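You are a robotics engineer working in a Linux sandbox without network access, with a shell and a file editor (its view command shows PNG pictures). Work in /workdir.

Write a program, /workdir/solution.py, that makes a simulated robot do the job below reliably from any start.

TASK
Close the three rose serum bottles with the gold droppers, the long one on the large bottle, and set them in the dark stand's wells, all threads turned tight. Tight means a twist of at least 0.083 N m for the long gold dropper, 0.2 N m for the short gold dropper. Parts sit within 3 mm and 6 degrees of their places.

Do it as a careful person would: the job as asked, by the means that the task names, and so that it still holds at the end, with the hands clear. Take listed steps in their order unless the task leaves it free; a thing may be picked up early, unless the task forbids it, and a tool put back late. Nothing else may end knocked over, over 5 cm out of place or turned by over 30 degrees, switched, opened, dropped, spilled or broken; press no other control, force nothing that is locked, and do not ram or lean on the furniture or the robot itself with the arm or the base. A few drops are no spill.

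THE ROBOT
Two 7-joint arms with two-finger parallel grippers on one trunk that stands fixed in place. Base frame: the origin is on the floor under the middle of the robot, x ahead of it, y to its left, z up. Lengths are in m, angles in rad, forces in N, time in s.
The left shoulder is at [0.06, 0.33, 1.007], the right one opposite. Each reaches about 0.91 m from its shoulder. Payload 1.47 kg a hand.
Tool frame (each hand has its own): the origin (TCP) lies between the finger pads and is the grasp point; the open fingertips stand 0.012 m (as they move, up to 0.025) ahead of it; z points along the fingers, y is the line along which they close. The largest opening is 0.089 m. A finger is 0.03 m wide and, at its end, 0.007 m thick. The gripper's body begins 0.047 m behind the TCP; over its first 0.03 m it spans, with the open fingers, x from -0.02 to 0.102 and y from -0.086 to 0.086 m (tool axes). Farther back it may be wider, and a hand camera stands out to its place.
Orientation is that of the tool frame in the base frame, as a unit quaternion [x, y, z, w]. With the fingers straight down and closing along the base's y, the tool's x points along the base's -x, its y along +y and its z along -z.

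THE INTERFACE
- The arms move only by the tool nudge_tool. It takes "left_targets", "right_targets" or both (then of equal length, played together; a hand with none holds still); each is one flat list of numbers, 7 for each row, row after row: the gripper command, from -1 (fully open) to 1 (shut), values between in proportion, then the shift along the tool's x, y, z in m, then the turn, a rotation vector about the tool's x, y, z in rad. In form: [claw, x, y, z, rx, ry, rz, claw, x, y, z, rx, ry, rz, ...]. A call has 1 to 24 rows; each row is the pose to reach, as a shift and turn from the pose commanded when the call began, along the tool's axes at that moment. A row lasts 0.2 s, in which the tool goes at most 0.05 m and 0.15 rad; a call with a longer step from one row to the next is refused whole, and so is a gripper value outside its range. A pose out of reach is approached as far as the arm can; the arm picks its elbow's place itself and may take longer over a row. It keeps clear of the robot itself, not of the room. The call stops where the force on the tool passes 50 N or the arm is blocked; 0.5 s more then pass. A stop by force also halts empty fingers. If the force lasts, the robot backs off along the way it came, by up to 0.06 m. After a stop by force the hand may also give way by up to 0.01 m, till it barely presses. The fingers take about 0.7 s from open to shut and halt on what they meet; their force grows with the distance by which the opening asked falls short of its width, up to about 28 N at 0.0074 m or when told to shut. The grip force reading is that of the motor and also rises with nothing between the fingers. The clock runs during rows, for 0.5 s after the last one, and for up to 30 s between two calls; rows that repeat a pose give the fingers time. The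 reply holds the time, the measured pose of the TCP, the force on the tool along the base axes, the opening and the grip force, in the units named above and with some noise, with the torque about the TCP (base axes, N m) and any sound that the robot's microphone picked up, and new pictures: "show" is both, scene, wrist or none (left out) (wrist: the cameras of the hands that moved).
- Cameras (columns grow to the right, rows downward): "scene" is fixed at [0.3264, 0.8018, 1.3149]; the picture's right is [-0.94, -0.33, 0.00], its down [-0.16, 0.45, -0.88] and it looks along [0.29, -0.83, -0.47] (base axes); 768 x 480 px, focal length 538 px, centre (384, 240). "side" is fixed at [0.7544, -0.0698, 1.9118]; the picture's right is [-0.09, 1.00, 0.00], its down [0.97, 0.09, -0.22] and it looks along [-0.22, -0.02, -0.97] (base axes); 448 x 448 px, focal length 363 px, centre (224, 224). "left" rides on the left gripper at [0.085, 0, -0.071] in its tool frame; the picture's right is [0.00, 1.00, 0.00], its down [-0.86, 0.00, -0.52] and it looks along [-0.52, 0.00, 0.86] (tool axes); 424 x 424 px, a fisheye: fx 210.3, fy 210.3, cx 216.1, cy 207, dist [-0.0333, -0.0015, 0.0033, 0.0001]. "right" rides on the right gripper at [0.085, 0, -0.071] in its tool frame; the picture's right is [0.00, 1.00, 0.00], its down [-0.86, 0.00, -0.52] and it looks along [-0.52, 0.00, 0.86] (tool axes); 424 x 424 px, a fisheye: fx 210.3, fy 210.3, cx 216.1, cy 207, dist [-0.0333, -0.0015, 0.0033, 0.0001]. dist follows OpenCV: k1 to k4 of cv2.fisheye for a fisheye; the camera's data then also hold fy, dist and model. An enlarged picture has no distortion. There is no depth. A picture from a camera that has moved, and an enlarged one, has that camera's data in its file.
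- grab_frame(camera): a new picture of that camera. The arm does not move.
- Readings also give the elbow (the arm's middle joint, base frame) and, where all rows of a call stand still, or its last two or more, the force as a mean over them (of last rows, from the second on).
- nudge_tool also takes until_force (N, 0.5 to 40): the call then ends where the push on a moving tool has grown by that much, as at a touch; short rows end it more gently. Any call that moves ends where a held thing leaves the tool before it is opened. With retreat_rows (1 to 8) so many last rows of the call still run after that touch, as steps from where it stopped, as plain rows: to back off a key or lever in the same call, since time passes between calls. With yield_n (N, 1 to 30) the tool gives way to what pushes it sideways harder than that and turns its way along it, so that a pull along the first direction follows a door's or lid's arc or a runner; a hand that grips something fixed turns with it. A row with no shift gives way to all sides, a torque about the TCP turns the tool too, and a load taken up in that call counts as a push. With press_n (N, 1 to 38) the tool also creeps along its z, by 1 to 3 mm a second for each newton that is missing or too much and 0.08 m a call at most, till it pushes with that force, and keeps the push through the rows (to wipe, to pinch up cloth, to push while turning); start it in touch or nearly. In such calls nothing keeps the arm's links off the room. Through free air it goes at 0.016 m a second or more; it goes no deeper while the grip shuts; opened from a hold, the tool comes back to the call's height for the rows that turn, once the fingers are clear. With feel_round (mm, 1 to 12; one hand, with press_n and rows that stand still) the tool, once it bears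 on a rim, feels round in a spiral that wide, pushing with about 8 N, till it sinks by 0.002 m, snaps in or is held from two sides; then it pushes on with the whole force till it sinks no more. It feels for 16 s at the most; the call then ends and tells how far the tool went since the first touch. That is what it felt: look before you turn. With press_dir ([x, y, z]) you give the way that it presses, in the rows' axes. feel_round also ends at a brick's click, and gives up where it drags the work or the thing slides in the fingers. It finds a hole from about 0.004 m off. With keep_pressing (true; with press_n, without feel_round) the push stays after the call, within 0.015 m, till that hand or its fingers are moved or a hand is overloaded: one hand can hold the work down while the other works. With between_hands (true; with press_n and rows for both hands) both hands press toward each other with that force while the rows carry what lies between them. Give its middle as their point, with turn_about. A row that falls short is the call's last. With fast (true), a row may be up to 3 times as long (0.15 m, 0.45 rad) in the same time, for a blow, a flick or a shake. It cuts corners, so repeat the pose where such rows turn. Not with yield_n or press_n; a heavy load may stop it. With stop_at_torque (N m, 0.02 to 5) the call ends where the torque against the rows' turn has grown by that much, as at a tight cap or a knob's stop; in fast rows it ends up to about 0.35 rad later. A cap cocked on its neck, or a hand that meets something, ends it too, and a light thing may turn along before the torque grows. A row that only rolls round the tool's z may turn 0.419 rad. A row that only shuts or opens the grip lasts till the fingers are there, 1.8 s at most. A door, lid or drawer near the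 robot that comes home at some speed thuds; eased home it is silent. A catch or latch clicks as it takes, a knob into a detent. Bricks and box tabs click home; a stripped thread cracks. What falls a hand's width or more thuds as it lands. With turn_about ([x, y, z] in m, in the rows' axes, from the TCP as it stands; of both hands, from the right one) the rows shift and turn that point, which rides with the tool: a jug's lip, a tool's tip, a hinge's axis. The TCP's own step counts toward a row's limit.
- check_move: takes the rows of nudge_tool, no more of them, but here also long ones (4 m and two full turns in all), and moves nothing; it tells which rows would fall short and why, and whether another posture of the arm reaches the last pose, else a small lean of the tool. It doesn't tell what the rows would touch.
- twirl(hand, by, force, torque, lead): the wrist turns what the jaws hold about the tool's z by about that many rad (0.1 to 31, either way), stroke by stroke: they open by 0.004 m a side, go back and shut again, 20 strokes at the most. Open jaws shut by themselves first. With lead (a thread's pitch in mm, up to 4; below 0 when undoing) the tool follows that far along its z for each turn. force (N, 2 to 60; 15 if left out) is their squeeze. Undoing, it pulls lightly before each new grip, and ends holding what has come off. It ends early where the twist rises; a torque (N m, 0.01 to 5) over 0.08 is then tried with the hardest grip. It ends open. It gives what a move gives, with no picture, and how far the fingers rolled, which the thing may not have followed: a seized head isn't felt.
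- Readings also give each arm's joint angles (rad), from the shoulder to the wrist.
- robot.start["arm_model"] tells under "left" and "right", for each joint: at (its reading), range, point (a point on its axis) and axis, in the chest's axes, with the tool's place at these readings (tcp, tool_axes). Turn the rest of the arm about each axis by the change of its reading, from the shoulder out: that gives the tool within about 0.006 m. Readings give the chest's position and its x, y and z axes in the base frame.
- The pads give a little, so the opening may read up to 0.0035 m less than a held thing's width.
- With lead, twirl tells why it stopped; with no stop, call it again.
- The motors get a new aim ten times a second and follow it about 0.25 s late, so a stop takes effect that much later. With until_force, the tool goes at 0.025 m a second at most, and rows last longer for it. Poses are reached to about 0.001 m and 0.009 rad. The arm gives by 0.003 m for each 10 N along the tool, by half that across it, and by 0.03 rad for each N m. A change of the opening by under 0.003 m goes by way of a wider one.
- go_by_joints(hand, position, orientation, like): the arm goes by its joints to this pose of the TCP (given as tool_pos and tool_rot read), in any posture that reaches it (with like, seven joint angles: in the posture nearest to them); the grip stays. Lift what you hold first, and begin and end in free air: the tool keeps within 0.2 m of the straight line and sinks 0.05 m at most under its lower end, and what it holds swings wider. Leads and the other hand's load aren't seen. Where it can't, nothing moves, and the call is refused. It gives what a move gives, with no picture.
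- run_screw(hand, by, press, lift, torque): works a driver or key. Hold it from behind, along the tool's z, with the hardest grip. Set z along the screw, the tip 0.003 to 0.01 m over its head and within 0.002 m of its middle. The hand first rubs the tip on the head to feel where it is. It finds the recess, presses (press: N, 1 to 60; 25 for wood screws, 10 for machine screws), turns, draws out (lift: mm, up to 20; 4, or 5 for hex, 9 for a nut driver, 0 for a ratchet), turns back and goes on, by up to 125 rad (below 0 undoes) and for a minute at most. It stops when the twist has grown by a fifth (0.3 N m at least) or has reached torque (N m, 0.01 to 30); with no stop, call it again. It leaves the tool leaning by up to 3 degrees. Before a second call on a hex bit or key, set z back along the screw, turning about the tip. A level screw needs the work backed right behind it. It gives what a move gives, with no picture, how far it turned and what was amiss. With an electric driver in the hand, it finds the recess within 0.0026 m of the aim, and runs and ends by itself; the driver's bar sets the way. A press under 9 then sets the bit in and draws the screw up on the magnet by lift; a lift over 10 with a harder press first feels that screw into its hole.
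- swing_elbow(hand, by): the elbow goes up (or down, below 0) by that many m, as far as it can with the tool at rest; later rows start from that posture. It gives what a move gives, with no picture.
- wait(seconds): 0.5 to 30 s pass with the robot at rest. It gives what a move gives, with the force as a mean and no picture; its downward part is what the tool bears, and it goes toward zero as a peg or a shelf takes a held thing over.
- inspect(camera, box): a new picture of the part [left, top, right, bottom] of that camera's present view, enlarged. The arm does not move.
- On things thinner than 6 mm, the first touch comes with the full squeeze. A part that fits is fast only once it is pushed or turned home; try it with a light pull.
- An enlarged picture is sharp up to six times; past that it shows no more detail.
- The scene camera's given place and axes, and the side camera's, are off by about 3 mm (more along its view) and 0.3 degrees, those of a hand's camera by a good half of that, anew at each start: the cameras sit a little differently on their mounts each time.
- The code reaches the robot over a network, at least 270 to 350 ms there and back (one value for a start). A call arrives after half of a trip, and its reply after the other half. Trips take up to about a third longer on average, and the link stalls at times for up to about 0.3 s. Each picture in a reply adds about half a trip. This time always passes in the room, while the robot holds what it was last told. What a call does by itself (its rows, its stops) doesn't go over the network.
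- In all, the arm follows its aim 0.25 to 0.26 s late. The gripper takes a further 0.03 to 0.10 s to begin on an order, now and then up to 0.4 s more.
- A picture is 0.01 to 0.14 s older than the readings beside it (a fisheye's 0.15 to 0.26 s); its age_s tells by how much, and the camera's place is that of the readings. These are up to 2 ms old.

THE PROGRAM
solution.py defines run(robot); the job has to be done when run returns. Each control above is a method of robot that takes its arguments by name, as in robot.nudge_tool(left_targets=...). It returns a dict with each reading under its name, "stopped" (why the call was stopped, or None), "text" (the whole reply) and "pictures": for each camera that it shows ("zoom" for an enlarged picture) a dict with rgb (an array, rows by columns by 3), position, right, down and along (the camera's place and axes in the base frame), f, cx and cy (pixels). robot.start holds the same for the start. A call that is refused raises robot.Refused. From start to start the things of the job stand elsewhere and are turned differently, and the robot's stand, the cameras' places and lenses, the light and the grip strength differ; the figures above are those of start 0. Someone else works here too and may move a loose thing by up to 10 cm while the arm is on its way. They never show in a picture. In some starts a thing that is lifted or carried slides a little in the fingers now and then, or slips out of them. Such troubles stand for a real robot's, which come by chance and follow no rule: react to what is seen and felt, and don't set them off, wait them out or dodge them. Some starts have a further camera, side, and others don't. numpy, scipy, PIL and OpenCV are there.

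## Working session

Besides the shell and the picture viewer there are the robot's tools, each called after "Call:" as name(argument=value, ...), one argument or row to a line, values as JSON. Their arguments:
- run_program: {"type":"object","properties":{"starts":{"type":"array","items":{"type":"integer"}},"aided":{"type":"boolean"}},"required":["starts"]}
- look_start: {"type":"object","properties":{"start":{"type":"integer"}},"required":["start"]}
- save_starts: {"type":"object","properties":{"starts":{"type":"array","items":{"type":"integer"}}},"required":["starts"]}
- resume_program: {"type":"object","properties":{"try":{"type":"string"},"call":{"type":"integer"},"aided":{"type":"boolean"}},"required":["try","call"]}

Start 0 reads:
time_s: 0.0
left_tool_pos: [0.4, 0.2327, 1.0661]
left_tool_rot: [0.0, 1.0, 0.0, 0.001]
left_contact_force: [0.0, -0.5, 0.3]
left_wrist_torque: [-0.01, 0.03, -0.03]
left_gripper_width: 0.0889
left_gripper_force: 0.1
left_joint angles: [1.443, -0.731, -0.812, 2.138, -0.508, 1.559, -2.356]
left_elbow: [0.0736, 0.5026, 1.2481]
right_tool_pos: [0.3855, -0.5634, 1.0517]
right_tool_rot: [0.0, 1.0, 0.0, 0.0]
right_contact_force: [0.4, -0.9, 0.0]
right_wrist_torque: [-0.01, 0.0, -0.02]
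right_gripper_width: 0.0887
right_gripper_force: 0.1
right_joint angles: [-0.815, -0.271, 0.168, 2.073, 0.045, 1.335, 2.478]
right_elbow: [0.045, -0.3012, 1.3045]
chest position: [0.0001, -0.0, 1.007]
chest axes: [[1.0, 0.0, 0.0], [0.0, 1.0, 0.0], [0.0, 0.0, 1.0]]
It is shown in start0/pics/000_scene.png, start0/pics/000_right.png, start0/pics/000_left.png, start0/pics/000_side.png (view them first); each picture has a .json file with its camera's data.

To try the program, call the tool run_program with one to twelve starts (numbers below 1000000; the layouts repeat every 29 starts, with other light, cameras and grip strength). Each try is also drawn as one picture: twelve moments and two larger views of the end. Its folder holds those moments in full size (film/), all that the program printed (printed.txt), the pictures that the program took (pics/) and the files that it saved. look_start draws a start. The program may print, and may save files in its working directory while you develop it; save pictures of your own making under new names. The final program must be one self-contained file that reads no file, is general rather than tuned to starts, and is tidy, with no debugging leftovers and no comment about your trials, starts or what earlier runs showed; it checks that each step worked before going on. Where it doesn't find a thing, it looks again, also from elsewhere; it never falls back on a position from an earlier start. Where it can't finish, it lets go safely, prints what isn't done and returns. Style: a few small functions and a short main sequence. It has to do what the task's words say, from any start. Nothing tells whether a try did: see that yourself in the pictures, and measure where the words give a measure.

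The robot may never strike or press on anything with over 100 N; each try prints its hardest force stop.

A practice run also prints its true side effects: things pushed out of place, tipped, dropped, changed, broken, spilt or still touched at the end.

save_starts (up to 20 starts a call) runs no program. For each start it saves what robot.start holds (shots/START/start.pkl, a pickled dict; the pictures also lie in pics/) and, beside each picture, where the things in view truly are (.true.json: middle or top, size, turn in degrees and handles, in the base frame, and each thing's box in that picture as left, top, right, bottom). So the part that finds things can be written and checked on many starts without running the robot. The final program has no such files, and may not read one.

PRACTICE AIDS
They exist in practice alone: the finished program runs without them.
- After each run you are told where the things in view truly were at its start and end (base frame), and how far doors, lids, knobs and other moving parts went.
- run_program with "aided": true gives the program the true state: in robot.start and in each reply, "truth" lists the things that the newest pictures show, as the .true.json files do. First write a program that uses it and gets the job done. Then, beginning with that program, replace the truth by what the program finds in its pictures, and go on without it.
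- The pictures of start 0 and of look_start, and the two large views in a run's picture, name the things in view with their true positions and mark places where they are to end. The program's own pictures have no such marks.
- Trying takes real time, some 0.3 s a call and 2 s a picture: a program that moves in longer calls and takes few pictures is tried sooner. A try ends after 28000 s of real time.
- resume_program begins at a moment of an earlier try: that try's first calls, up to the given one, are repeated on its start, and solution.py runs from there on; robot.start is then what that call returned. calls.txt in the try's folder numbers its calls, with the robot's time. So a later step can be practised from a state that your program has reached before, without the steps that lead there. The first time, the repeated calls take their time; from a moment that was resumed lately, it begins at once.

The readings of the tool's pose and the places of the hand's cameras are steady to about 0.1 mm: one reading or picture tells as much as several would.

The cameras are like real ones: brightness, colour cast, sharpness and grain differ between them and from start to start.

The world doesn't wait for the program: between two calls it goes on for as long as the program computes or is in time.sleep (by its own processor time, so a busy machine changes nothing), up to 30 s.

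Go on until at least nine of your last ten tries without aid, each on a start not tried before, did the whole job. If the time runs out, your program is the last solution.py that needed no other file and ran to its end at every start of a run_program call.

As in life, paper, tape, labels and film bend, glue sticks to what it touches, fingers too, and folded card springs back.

```bash
cd /workdir; ls -laR . | head -50; for f in start0/pics/*.json; do echo $f; cat $f; echo; done; nproc; free -g; python3 -c "import cv2,scipy,numpy;print(cv2.__version__,scipy.__version__,numpy.__version__)"
```

```text
.:
total 16
drwxr-xr-x  4 agent agent 4096 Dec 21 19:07 .
drwxr-xr-x 22 root  root  4096 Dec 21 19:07 ..
drwxr-xr-x  2 agent agent 4096 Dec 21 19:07 pics
drwxr-xr-x  3 agent agent 4096 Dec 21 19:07 start0

./pics:
total 8
drwxr-xr-x 2 agent agent 4096 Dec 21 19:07 .
drwxr-xr-x 4 agent agent 4096 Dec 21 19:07 ..

./start0:
total 12
drwxr-xr-x 3 agent agent 4096 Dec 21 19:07 .
drwxr-xr-x 4 agent agent 4096 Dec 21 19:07 ..
drwxr-xr-x 2 agent agent 4096 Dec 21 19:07 pics

./start0/pics:
total 1172
drwxr-xr-x 2 agent agent   4096 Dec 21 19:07 .
drwxr-xr-x 3 agent agent   4096 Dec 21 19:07 ..
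-rw-r--r-- 1 agent agent    272 Jan  1  1970 000_left.json
-rw-r--r-- 1 agent agent 213557 Jan  1  1970 000_left.png
-rw-r--r-- 1 agent agent    272 Jan  1  1970 000_right.json
-rw-r--r-- 1 agent agent 215602 Jan  1  1970 000_right.png
-rw-r--r-- 1 agent agent    197 Jan  1  1970 000_scene.json
-rw-r--r-- 1 agent agent 470514 Jan  1  1970 000_scene.png
-rw-r--r-- 1 agent agent    198 Jan  1  1970 000_side.json
-rw-r--r-- 1 agent agent 269226 Jan  1  1970 000_side.png
start0/pics/000_left.json
{"position": [0.3149, 0.2317, 1.1366], "right": [-0.0003, 1.0, -0.001], "down": [0.8561, 0.0008, 0.5168], "along": [0.5168, -0.0007, -0.8561], "f": 210.3, "cx": 216.1, "cy": 207.0, "fy": 210.3, "dist": [-0.0333, -0.0015, 0.0033, 0.0001], "model": "fisheye", "age_s": 0.21}
start0/pics/000_right.json
{"position": [0.3004, -0.5641, 1.1219], "right": [0.0002, 1.0, -0.0012], "down": [0.857, 0.0004, 0.5153], "along": [0.5153, -0.0012, -0.857], "f": 210.3, "cx": 216.1, "cy": 207.0, "fy": 210.3, "dist": [-0.0333, -0.0015, 0.0033, 0.0001], "model": "fisheye", "age_s": 0.254}
start0/pics/000_scene.json
{"position": [0.3264, 0.8018, 1.3149], "right": [-0.9436, -0.331, 0.0], "down": [-0.1561, 0.4451, -0.8818], "along": [0.2919, -0.832, -0.4717], "f": 537.8, "cx": 384.0, "cy": 240.0, "age_s": 0.078}
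start0/pics/000_side.json
{"position": [0.7544, -0.0698, 1.9118], "right": [-0.0881, 0.9961, 0.0], "down": [0.9712, 0.0859, -0.2223], "along": [-0.2214, -0.0196, -0.975], "f": 362.8, "cx": 224.0, "cy": 224.0, "age_s": 0.066}
2
               total        used        free      shared  buff/cache   available
Mem:               3           0           3           0           0           3
Swap:              0           0           0
4.12.0 1.16.1 2.3.5
```

View /workdir/start0/pics/000_scene.png

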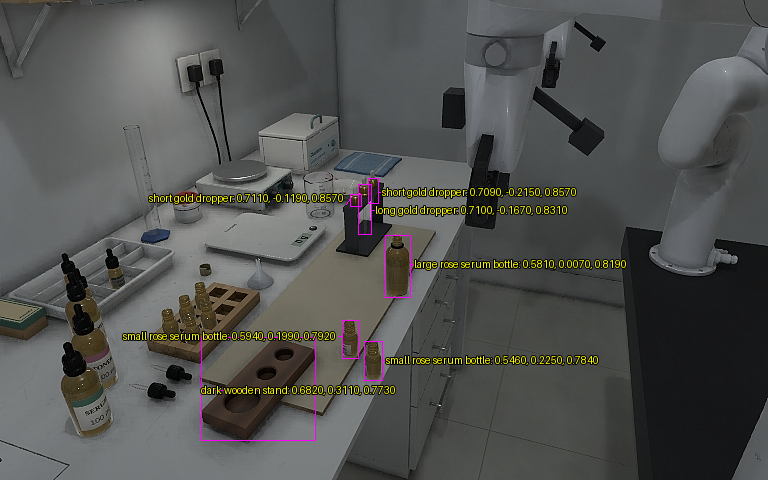

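View /workdir/start0/pics/000_right.png

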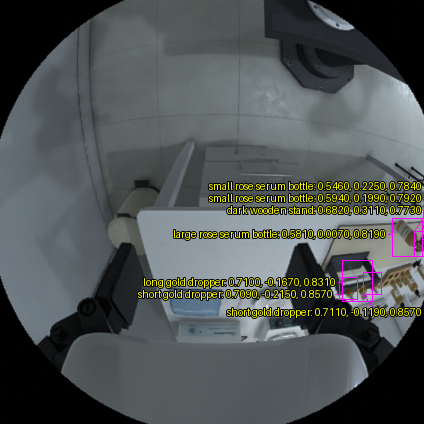

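View /workdir/start0/pics/000_left.png

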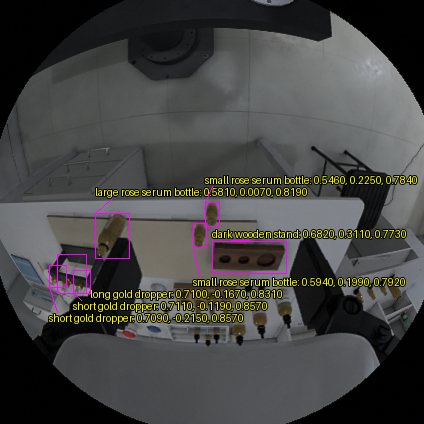

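View /workdir/start0/pics/000_side.png

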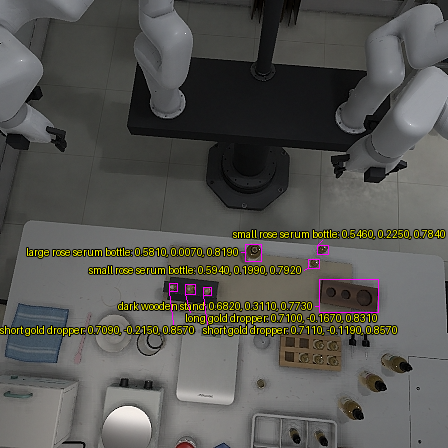

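Call:
save_starts(
  starts=[0,1,2,3,4,5,6,7,8,9,10,11,12,13,14,15,16,17,18,19],
)

```text
shots/0: start.pkl, pics/000_scene.true.json, pics/000_right.true.json, pics/000_left.true.json, pics/000_side.true.json
shots/1: start.pkl, pics/000_scene.true.json, pics/000_right.true.json, pics/000_left.true.json, pics/000_side.true.json
shots/2: start.pkl, pics/000_scene.true.json, pics/000_right.true.json, pics/000_left.true.json, pics/000_side.true.json
shots/3: start.pkl, pics/000_scene.true.json, pics/000_right.true.json, pics/000_left.true.json, pics/000_side.true.json
shots/4: start.pkl, pics/000_scene.true.json, pics/000_right.true.json, pics/000_left.true.json, pics/000_side.true.json
shots/5: start.pkl, pics/000_scene.true.json, pics/000_right.true.json, pics/000_left.true.json, pics/000_side.true.json
shots/6: start.pkl, pics/000_scene.true.json, pics/000_right.true.json, pics/000_left.true.json, pics/000_side.true.json
shots/7: start.pkl, pics/000_scene.true.json, pics/000_right.true.json, pics/000_left.true.json, pics/000_side.true.json
shots/8: start.pkl, pics/000_scene.true.json, pics/000_right.true.json, pics/000_left.true.json, pics/000_side.true.json
shots/9: start.pkl, pics/000_scene.true.json, pics/000_right.true.json, pics/000_left.true.json, pics/000_side.true.json
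shots/10: start.pkl, pics/000_scene.true.json, pics/000_right.true.json, pics/000_left.true.json, pics/000_side.true.json
shots/11: start.pkl, pics/000_scene.true.json, pics/000_right.true.json, pics/000_left.true.json, pics/000_side.true.json
shots/12: start.pkl, pics/000_scene.true.json, pics/000_right.true.json, pics/000_left.true.json, pics/000_side.true.json
shots/13: start.pkl, pics/000_scene.true.json, pics/000_right.true.json, pics/000_left.true.json, pics/000_side.true.json
shots/14: start.pkl, pics/000_scene.true.json, pics/000_right.true.json, pics/000_left.true.json, pics/000_side.true.json
shots/15: start.pkl, pics/000_scene.true.json, pics/000_right.true.json, pics/000_left.true.json, pics/000_side.true.json
shots/16: start.pkl, pics/000_scene.true.json, pics/000_right.true.json, pics/000_left.true.json, pics/000_side.true.json
shots/17: start.pkl, pics/000_scene.true.json, pics/000_right.true.json, pics/000_left.true.json, pics/000_side.true.json
shots/18: start.pkl, pics/000_scene.true.json, pics/000_right.true.json, pics/000_left.true.json, pics/000_side.true.json
shots/19: start.pkl, pics/000_scene.true.json, pics/000_right.true.json, pics/000_left.true.json, pics/000_side.true.json
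```

```bash
cd /workdir; ls -R shots/0; cat shots/0/pics/000_scene.true.json; echo; cat shots/0/pics/000_side.true.json; python3 -c "
import pickle
d=pickle.load(open('shots/0/start.pkl','rb'))
for k,v in d.items():
    if k=='pictures':
        for c,p in v.items(): print(c,{a:(b if a!='rgb' else b.shape) for a,b in p.items()})
    else: print(k,':',v)
"
```

```text
shots/0:
pics
start.pkl

shots/0/pics:
000_left.json
000_left.png
000_left.true.json
000_right.json
000_right.png
000_right.true.json
000_scene.json
000_scene.png
000_scene.true.json
000_side.json
000_side.png
000_side.true.json
{"time_s": 0.0, "things": [{"name": "dark wooden stand", "centre": [0.682, 0.311, 0.773], "size": [0.17, 0.072, 0.02], "yaw": -95.0, "tilt": 0, "foot_top_z": [0.763, 0.783], "box": [201, 337, 315, 440]}, {"name": "large rose serum bottle", "centre": [0.581, 0.007, 0.819], "size": [0.044, 0.044, 0.112], "yaw": -16.0, "tilt": 0, "foot_top_z": [0.763, 0.875], "box": [385, 235, 410, 297]}, {"name": "small rose serum bottle", "centre": [0.594, 0.199, 0.792], "size": [0.025, 0.025, 0.058], "yaw": 134.0, "tilt": 0, "foot_top_z": [0.763, 0.821], "box": [342, 320, 358, 358]}, {"name": "small rose serum bottle", "centre": [0.546, 0.225, 0.784], "size": [0.025, 0.025, 0.058], "yaw": 81.0, "tilt": 0, "foot_top_z": [0.755, 0.813], "box": [364, 341, 382, 380]}, {"name": "long gold dropper", "centre": [0.71, -0.167, 0.831], "size": [0.024, 0.024, 0.112], "yaw": -91.0, "tilt": 0, "foot_top_z": [0.775, 0.887], "box": [358, 184, 371, 234]}, {"name": "short gold dropper", "centre": [0.711, -0.119, 0.857], "size": [0.021, 0.021, 0.056], "yaw": -91.0, "tilt": 0, "foot_top_z": [0.829, 0.885], "box": [350, 194, 361, 206]}, {"name": "short gold dropper", "centre": [0.709, -0.215, 0.857], "size": [0.021, 0.021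, 0.056], "yaw": -91.0, "tilt": 0, "foot_top_z": [0.829, 0.885], "box": [368, 178, 378, 203]}]}
{"time_s": 0.0, "things": [{"name": "dark wooden stand", "centre": [0.682, 0.311, 0.773], "size": [0.17, 0.072, 0.02], "yaw": -95.0, "tilt": 0, "foot_top_z": [0.763, 0.783], "box": [319, 279, 378, 312]}, {"name": "large rose serum bottle", "centre": [0.581, 0.007, 0.819], "size": [0.044, 0.044, 0.112], "yaw": -16.0, "tilt": 0, "foot_top_z": [0.763, 0.875], "box": [245, 244, 261, 261]}, {"name": "small rose serum bottle", "centre": [0.594, 0.199, 0.792], "size": [0.025, 0.025, 0.058], "yaw": 134.0, "tilt": 0, "foot_top_z": [0.763, 0.821], "box": [308, 259, 319, 268]}, {"name": "small rose serum bottle", "centre": [0.546, 0.225, 0.784], "size": [0.025, 0.025, 0.058], "yaw": 81.0, "tilt": 0, "foot_top_z": [0.755, 0.813], "box": [317, 245, 328, 254]}, {"name": "long gold dropper", "centre": [0.71, -0.167, 0.831], "size": [0.024, 0.024, 0.112], "yaw": -91.0, "tilt": 0, "foot_top_z": [0.775, 0.887], "box": [185, 284, 195, 294]}, {"name": "short gold dropper", "centre": [0.711, -0.119, 0.857], "size": [0.021, 0.021, 0.056], "yaw": -91.0, "tilt": 0, "foot_top_z": [0.829, 0.885], "box": [203, 287, 211, 295]}, {"name": "short gold dropper", "centre": [0.709, -0.215, 0.857], "size": [0.021, 0.021, 0.056], "yaw": -91.0, "tilt": 0, "foot_top_z": [0.829, 0.885], "box": [169, 283, 177, 291]}]}stopped : None
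text : time_s: 0.0
left_tool_pos: [0.4, 0.2327, 1.0661]
left_tool_rot: [0.0, 1.0, 0.0, 0.001]
left_contact_force: [0.0, -0.5, 0.3]
left_wrist_torque: [-0.01, 0.03, -0.03]
left_gripper_width: 0.0889
left_gripper_force: 0.1
left_joint angles: [1.443, -0.731, -0.812, 2.138, -0.508, 1.559, -2.356]
left_elbow: [0.0736, 0.5026, 1.2481]
right_tool_pos: [0.3855, -0.5634, 1.0517]
right_tool_rot: [0.0, 1.0, 0.0, 0.0]
right_contact_force: [0.4, -0.9, 0.0]
right_wrist_torque: [-0.01, 0.0, -0.02]
right_gripper_width: 0.0887
right_gripper_force: 0.1
right_joint angles: [-0.815, -0.271, 0.168, 2.073, 0.045, 1.335, 2.478]
right_elbow: [0.045, -0.3012, 1.3045]
chest position: [0.0001, -0.0, 1.007]
chest axes: [[1.0, 0.0, 0.0], [0.0, 1.0, 0.0], [0.0, 0.0, 1.0]]
time_s : 0.0
left_tool_pos : [0.4, 0.2327, 1.0661]
left_tool_rot : [0.0, 1.0, 0.0, 0.001]
left_contact_force : [0.0, -0.5, 0.3]
left_wrist_torque : [-0.01, 0.03, -0.03]
left_gripper_width : 0.0889
left_gripper_force : 0.1
left_joint angles : [1.443, -0.731, -0.812, 2.138, -0.508, 1.559, -2.356]
left_elbow : [0.0736, 0.5026, 1.2481]
right_tool_pos : [0.3855, -0.5634, 1.0517]
right_tool_rot : [0.0, 1.0, 0.0, 0.0]
right_contact_force : [0.4, -0.9, 0.0]
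right_wrist_torque : [-0.01, 0.0, -0.02]
right_gripper_width : 0.0887
right_gripper_force : 0.1
right_joint angles : [-0.815, -0.271, 0.168, 2.073, 0.045, 1.335, 2.478]
right_elbow : [0.045, -0.3012, 1.3045]
chest position : [0.0001, -0.0, 1.007]
chest axes : [[1.0, 0.0, 0.0], [0.0, 1.0, 0.0], [0.0, 0.0, 1.0]]
scene {'position': array([0.3264, 0.8018, 1.3149]), 'right': array([-0.9436, -0.331 ,  0.    ]), 'down': array([-0.1561,  0.4451, -0.8818]), 'along': array([ 0.2919, -0.832 , -0.4717]), 'f': 537.8, 'cx': 384.0, 'cy': 240.0, 'age_s': 0.078, 'rgb': (480, 768, 3)}
right {'position': array([ 0.3004, -0.5641,  1.1219]), 'right': array([ 2.0e-04,  1.0e+00, -1.2e-03]), 'down': array([8.570e-01, 4.000e-04, 5.153e-01]), 'along': array([ 0.5153, -0.0012, -0.857 ]), 'f': 210.3, 'cx': 216.1, 'cy': 207.0, 'fy': 210.3, 'dist': array([-0.0333, -0.0015,  0.0033,  0.0001]), 'model': 'fisheye', 'age_s': 0.254, 'rgb': (424, 424, 3)}
left {'position': array([0.3149, 0.2317, 1.1366]), 'right': array([-3.e-04,  1.e+00, -1.e-03]), 'down': array([8.561e-01, 8.000e-04, 5.168e-01]), 'along': array([ 5.168e-01, -7.000e-04, -8.561e-01]), 'f': 210.3, 'cx': 216.1, 'cy': 207.0, 'fy': 210.3, 'dist': array([-0.0333, -0.0015,  0.0033,  0.0001]), 'model': 'fisheye', 'age_s': 0.21, 'rgb': (424, 424, 3)}
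side {'position': array([ 0.7544, -0.0698,  1.9118]), 'right': array([-0.0881,  0.9961,  0.    ]), 'down': array([ 0.9712,  0.0859, -0.2223]), 'along': array([-0.2214, -0.0196, -0.975 ]), 'f': 362.8, 'cx': 224.0, 'cy': 224.0, 'age_s': 0.066, 'rgb': (448, 448, 3)}
arm_model : {'left': {'at': [1.44304, -0.73129, -0.8121, 2.13785, -0.50719, 1.55788, -2.35672], 'range': [[-3.05433, 3.05433], [-2.02458, 2.05949], [-3.05433, 3.05433], [-0.05236, 3.15905], [-3.05433, 3.05433], [-1.65806, 3.10669], [-3.05433, 3.05433]], 'point': [[0.06, 0.33, 0.0], [0.06, 0.33, 0.0], [0.0351, 0.5241, 0.2181], [0.0763, 0.5023, 0.2422], [0.3459, 0.2864, 0.3058], [0.3459, 0.2864, 0.3058], [0.3998, 0.2327, 0.2089]], 'axis': [[0.0, 0.0, -1.0], [0.9919, 0.1274, 0.0], [0.0851, -0.6623, -0.7444], [0.6135, 0.6234, -0.4846], [-0.7079, 0.7062, 0.0123], [0.7063, 0.7079, 0.0012], [-0.0014, -0.0004, 1.0]], 'slides': [False, False, False, False, False, False, False], 'tcp': [0.4, 0.2328, 0.0591], 'tool_axes': [[-1.0, -0.0006, -0.0014], [-0.0006, 1.0, 0.0004], [0.0014, 0.0004, -1.0]]}, 'right': {'at': [-0.81489, -0.27105, 0.1679, 2.07415, 0.04608, 1.33518, 2.47784], 'range': [[-3.05433, 3.05433], [-2.02458, 2.05949], [-3.05433, 3.05433], [-0.05236, 3.15905], [-3.05433, 3.05433], [-1.65806, 3.10669], [-3.05433, 3.05433]], 'point': [[0.06, -0.33, 0.0], [0.06, -0.33, 0.0], [0.0062, -0.2729, 0.2823], [0.0468, -0.3032, 0.2962], [0.3255, -0.5167, 0.2915], [0.3255, -0.5167, 0.2915], [0.3854, -0.5635, 0.1945]], 'axis': [[0.0, 0.0, 1.0], [0.7276, 0.686, 0.0], [-0.1837, 0.1949, 0.9635], [0.6069, 0.7935, -0.0448], [0.766, -0.599, -0.2334], [0.616, 0.7877, 0.0], [0.0, 0.0, -1.0]], 'slides': [False, False, False, False, False, False, False], 'tcp': [0.3854, -0.5635, 0.0447], 'tool_axes': [[-1.0, -0.0001, 0.0], [-0.0001, 1.0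, 0.0], [0.0, 0.0, -1.0]]}}
```

Call:
save_starts(
  starts=[20,21,22,23,24,25,26,27,28,29,30,31,32,33,34,35,36,37,38,39],
)

```text
shots/20: start.pkl, pics/000_scene.true.json, pics/000_right.true.json, pics/000_left.true.json, pics/000_side.true.json
shots/21: start.pkl, pics/000_scene.true.json, pics/000_right.true.json, pics/000_left.true.json, pics/000_side.true.json
shots/22: start.pkl, pics/000_scene.true.json, pics/000_right.true.json, pics/000_left.true.json, pics/000_side.true.json
shots/23: start.pkl, pics/000_scene.true.json, pics/000_right.true.json, pics/000_left.true.json, pics/000_side.true.json
shots/24: start.pkl, pics/000_scene.true.json, pics/000_right.true.json, pics/000_left.true.json, pics/000_side.true.json
shots/25: start.pkl, pics/000_scene.true.json, pics/000_right.true.json, pics/000_left.true.json, pics/000_side.true.json
shots/26: start.pkl, pics/000_scene.true.json, pics/000_right.true.json, pics/000_left.true.json, pics/000_side.true.json
shots/27: start.pkl, pics/000_scene.true.json, pics/000_right.true.json, pics/000_left.true.json, pics/000_side.true.json
shots/28: start.pkl, pics/000_scene.true.json, pics/000_right.true.json, pics/000_left.true.json, pics/000_side.true.json
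shots/29: start.pkl, pics/000_scene.true.json, pics/000_right.true.json, pics/000_left.true.json, pics/000_side.true.json
shots/30: start.pkl, pics/000_scene.true.json, pics/000_right.true.json, pics/000_left.true.json, pics/000_side.true.json
shots/31: start.pkl, pics/000_scene.true.json, pics/000_right.true.json, pics/000_left.true.json, pics/000_side.true.json
shots/32: start.pkl, pics/000_scene.true.json, pics/000_right.true.json, pics/000_left.true.json, pics/000_side.true.json
shots/33: start.pkl, pics/000_scene.true.json, pics/000_right.true.json, pics/000_left.true.json, pics/000_side.true.json
shots/34: start.pkl, pics/000_scene.true.json, pics/000_right.true.json, pics/000_left.true.json, pics/000_side.true.json
shots/35: start.pkl, pics/000_scene.true.json, pics/000_right.true.json, pics/000_left.true.json, pics/000_side.true.json
shots/36: start.pkl, pics/000_scene.true.json, pics/000_right.true.json, pics/000_left.true.json, pics/000_side.true.json
shots/37: start.pkl, pics/000_scene.true.json, pics/000_right.true.json, pics/000_left.true.json, pics/000_side.true.json
shots/38: start.pkl, pics/000_scene.true.json, pics/000_right.true.json, pics/000_left.true.json, pics/000_side.true.json
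shots/39: start.pkl, pics/000_scene.true.json, pics/000_right.true.json, pics/000_left.true.json, pics/000_side.true.json
```

```bash
cd /workdir; cat > show_truth.py <<'E'
import json,glob,pickle
for s in range(40):
    d=pickle.load(open(f'shots/{s}/start.pkl','rb'))
    seen={}
    for f in glob.glob(f'shots/{s}/pics/*.true.json'):
        for t in json.load(open(f))['things']:
            seen[(t['name'],tuple(t['centre']))]=t
    print(s,list(d['pictures']),d['left_tool_pos'],d['right_tool_pos'],d['chest position'],d['pictures']['scene']['position'],d['pictures']['scene']['f'])
    for k,t in sorted(seen.items()):
        print('    ',t['name'][:16].ljust(16),t['centre'],t['size'],t['yaw'],t['tilt'],t['foot_top_z'])
E
python3 show_truth.py | head -130
```

```text
0 ['scene', 'right', 'left', 'side'] [0.4, 0.2327, 1.0661] [0.3855, -0.5634, 1.0517] [0.0001, -0.0, 1.007] [0.3264 0.8018 1.3149] 537.8
     dark wooden stan [0.682, 0.311, 0.773] [0.17, 0.072, 0.02] -95.0 0 [0.763, 0.783]
     large rose serum [0.581, 0.007, 0.819] [0.044, 0.044, 0.112] -16.0 0 [0.763, 0.875]
     long gold droppe [0.71, -0.167, 0.831] [0.024, 0.024, 0.112] -91.0 0 [0.775, 0.887]
     short gold dropp [0.709, -0.215, 0.857] [0.021, 0.021, 0.056] -91.0 0 [0.829, 0.885]
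     short gold dropp [0.711, -0.119, 0.857] [0.021, 0.021, 0.056] -91.0 0 [0.829, 0.885]
     small rose serum [0.546, 0.225, 0.784] [0.025, 0.025, 0.058] 81.0 0 [0.755, 0.813]
     small rose serum [0.594, 0.199, 0.792] [0.025, 0.025, 0.058] 134.0 0 [0.763, 0.821]
1 ['scene', 'right', 'left', 'side'] [0.4479, 0.1165, 1.0416] [0.3379, -0.198, 1.1349] [-0.0, -0.0002, 1.007] [1.0195 0.6601 1.2285] 621.2
     cream work board [0.615, 0.059, 0.759] [0.58, 0.2, 0.008] -87.0 0 [0.755, 0.763]
     dark wooden stan [0.653, 0.086, 0.773] [0.17, 0.072, 0.02] -42.0 0 [0.763, 0.783]Traceback (most recent call last):
  File "/workdir/show_truth.py", line 10, in <module>
    print('    ',t['name'][:16].ljust(16),t['centre'],t['size'],t['yaw'],t['tilt'],t['foot_top_z'])
                                                      ~^^^^^^^^
KeyError: 'size'
```

```bash
cd /workdir; mkdir -p v; cat > mont.py <<'E'
import pickle,cv2,numpy as np
for g in range(0,30,6):
    ims=[]
    for s in range(g,g+6):
        d=pickle.load(open(f'shots/{s}/start.pkl','rb'))
        im=d['pictures']['scene']['rgb'][:,:,::-1].copy()
        cv2.putText(im,str(s),(10,30),0,1,(0,255,255),2)
        ims.append(im)
    cv2.imwrite(f'v/scene_{g}.png',np.vstack([np.hstack(ims[i:i+2]) for i in range(0,6,2)]))
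E
python3 mont.py
```

```text
(no output)
```

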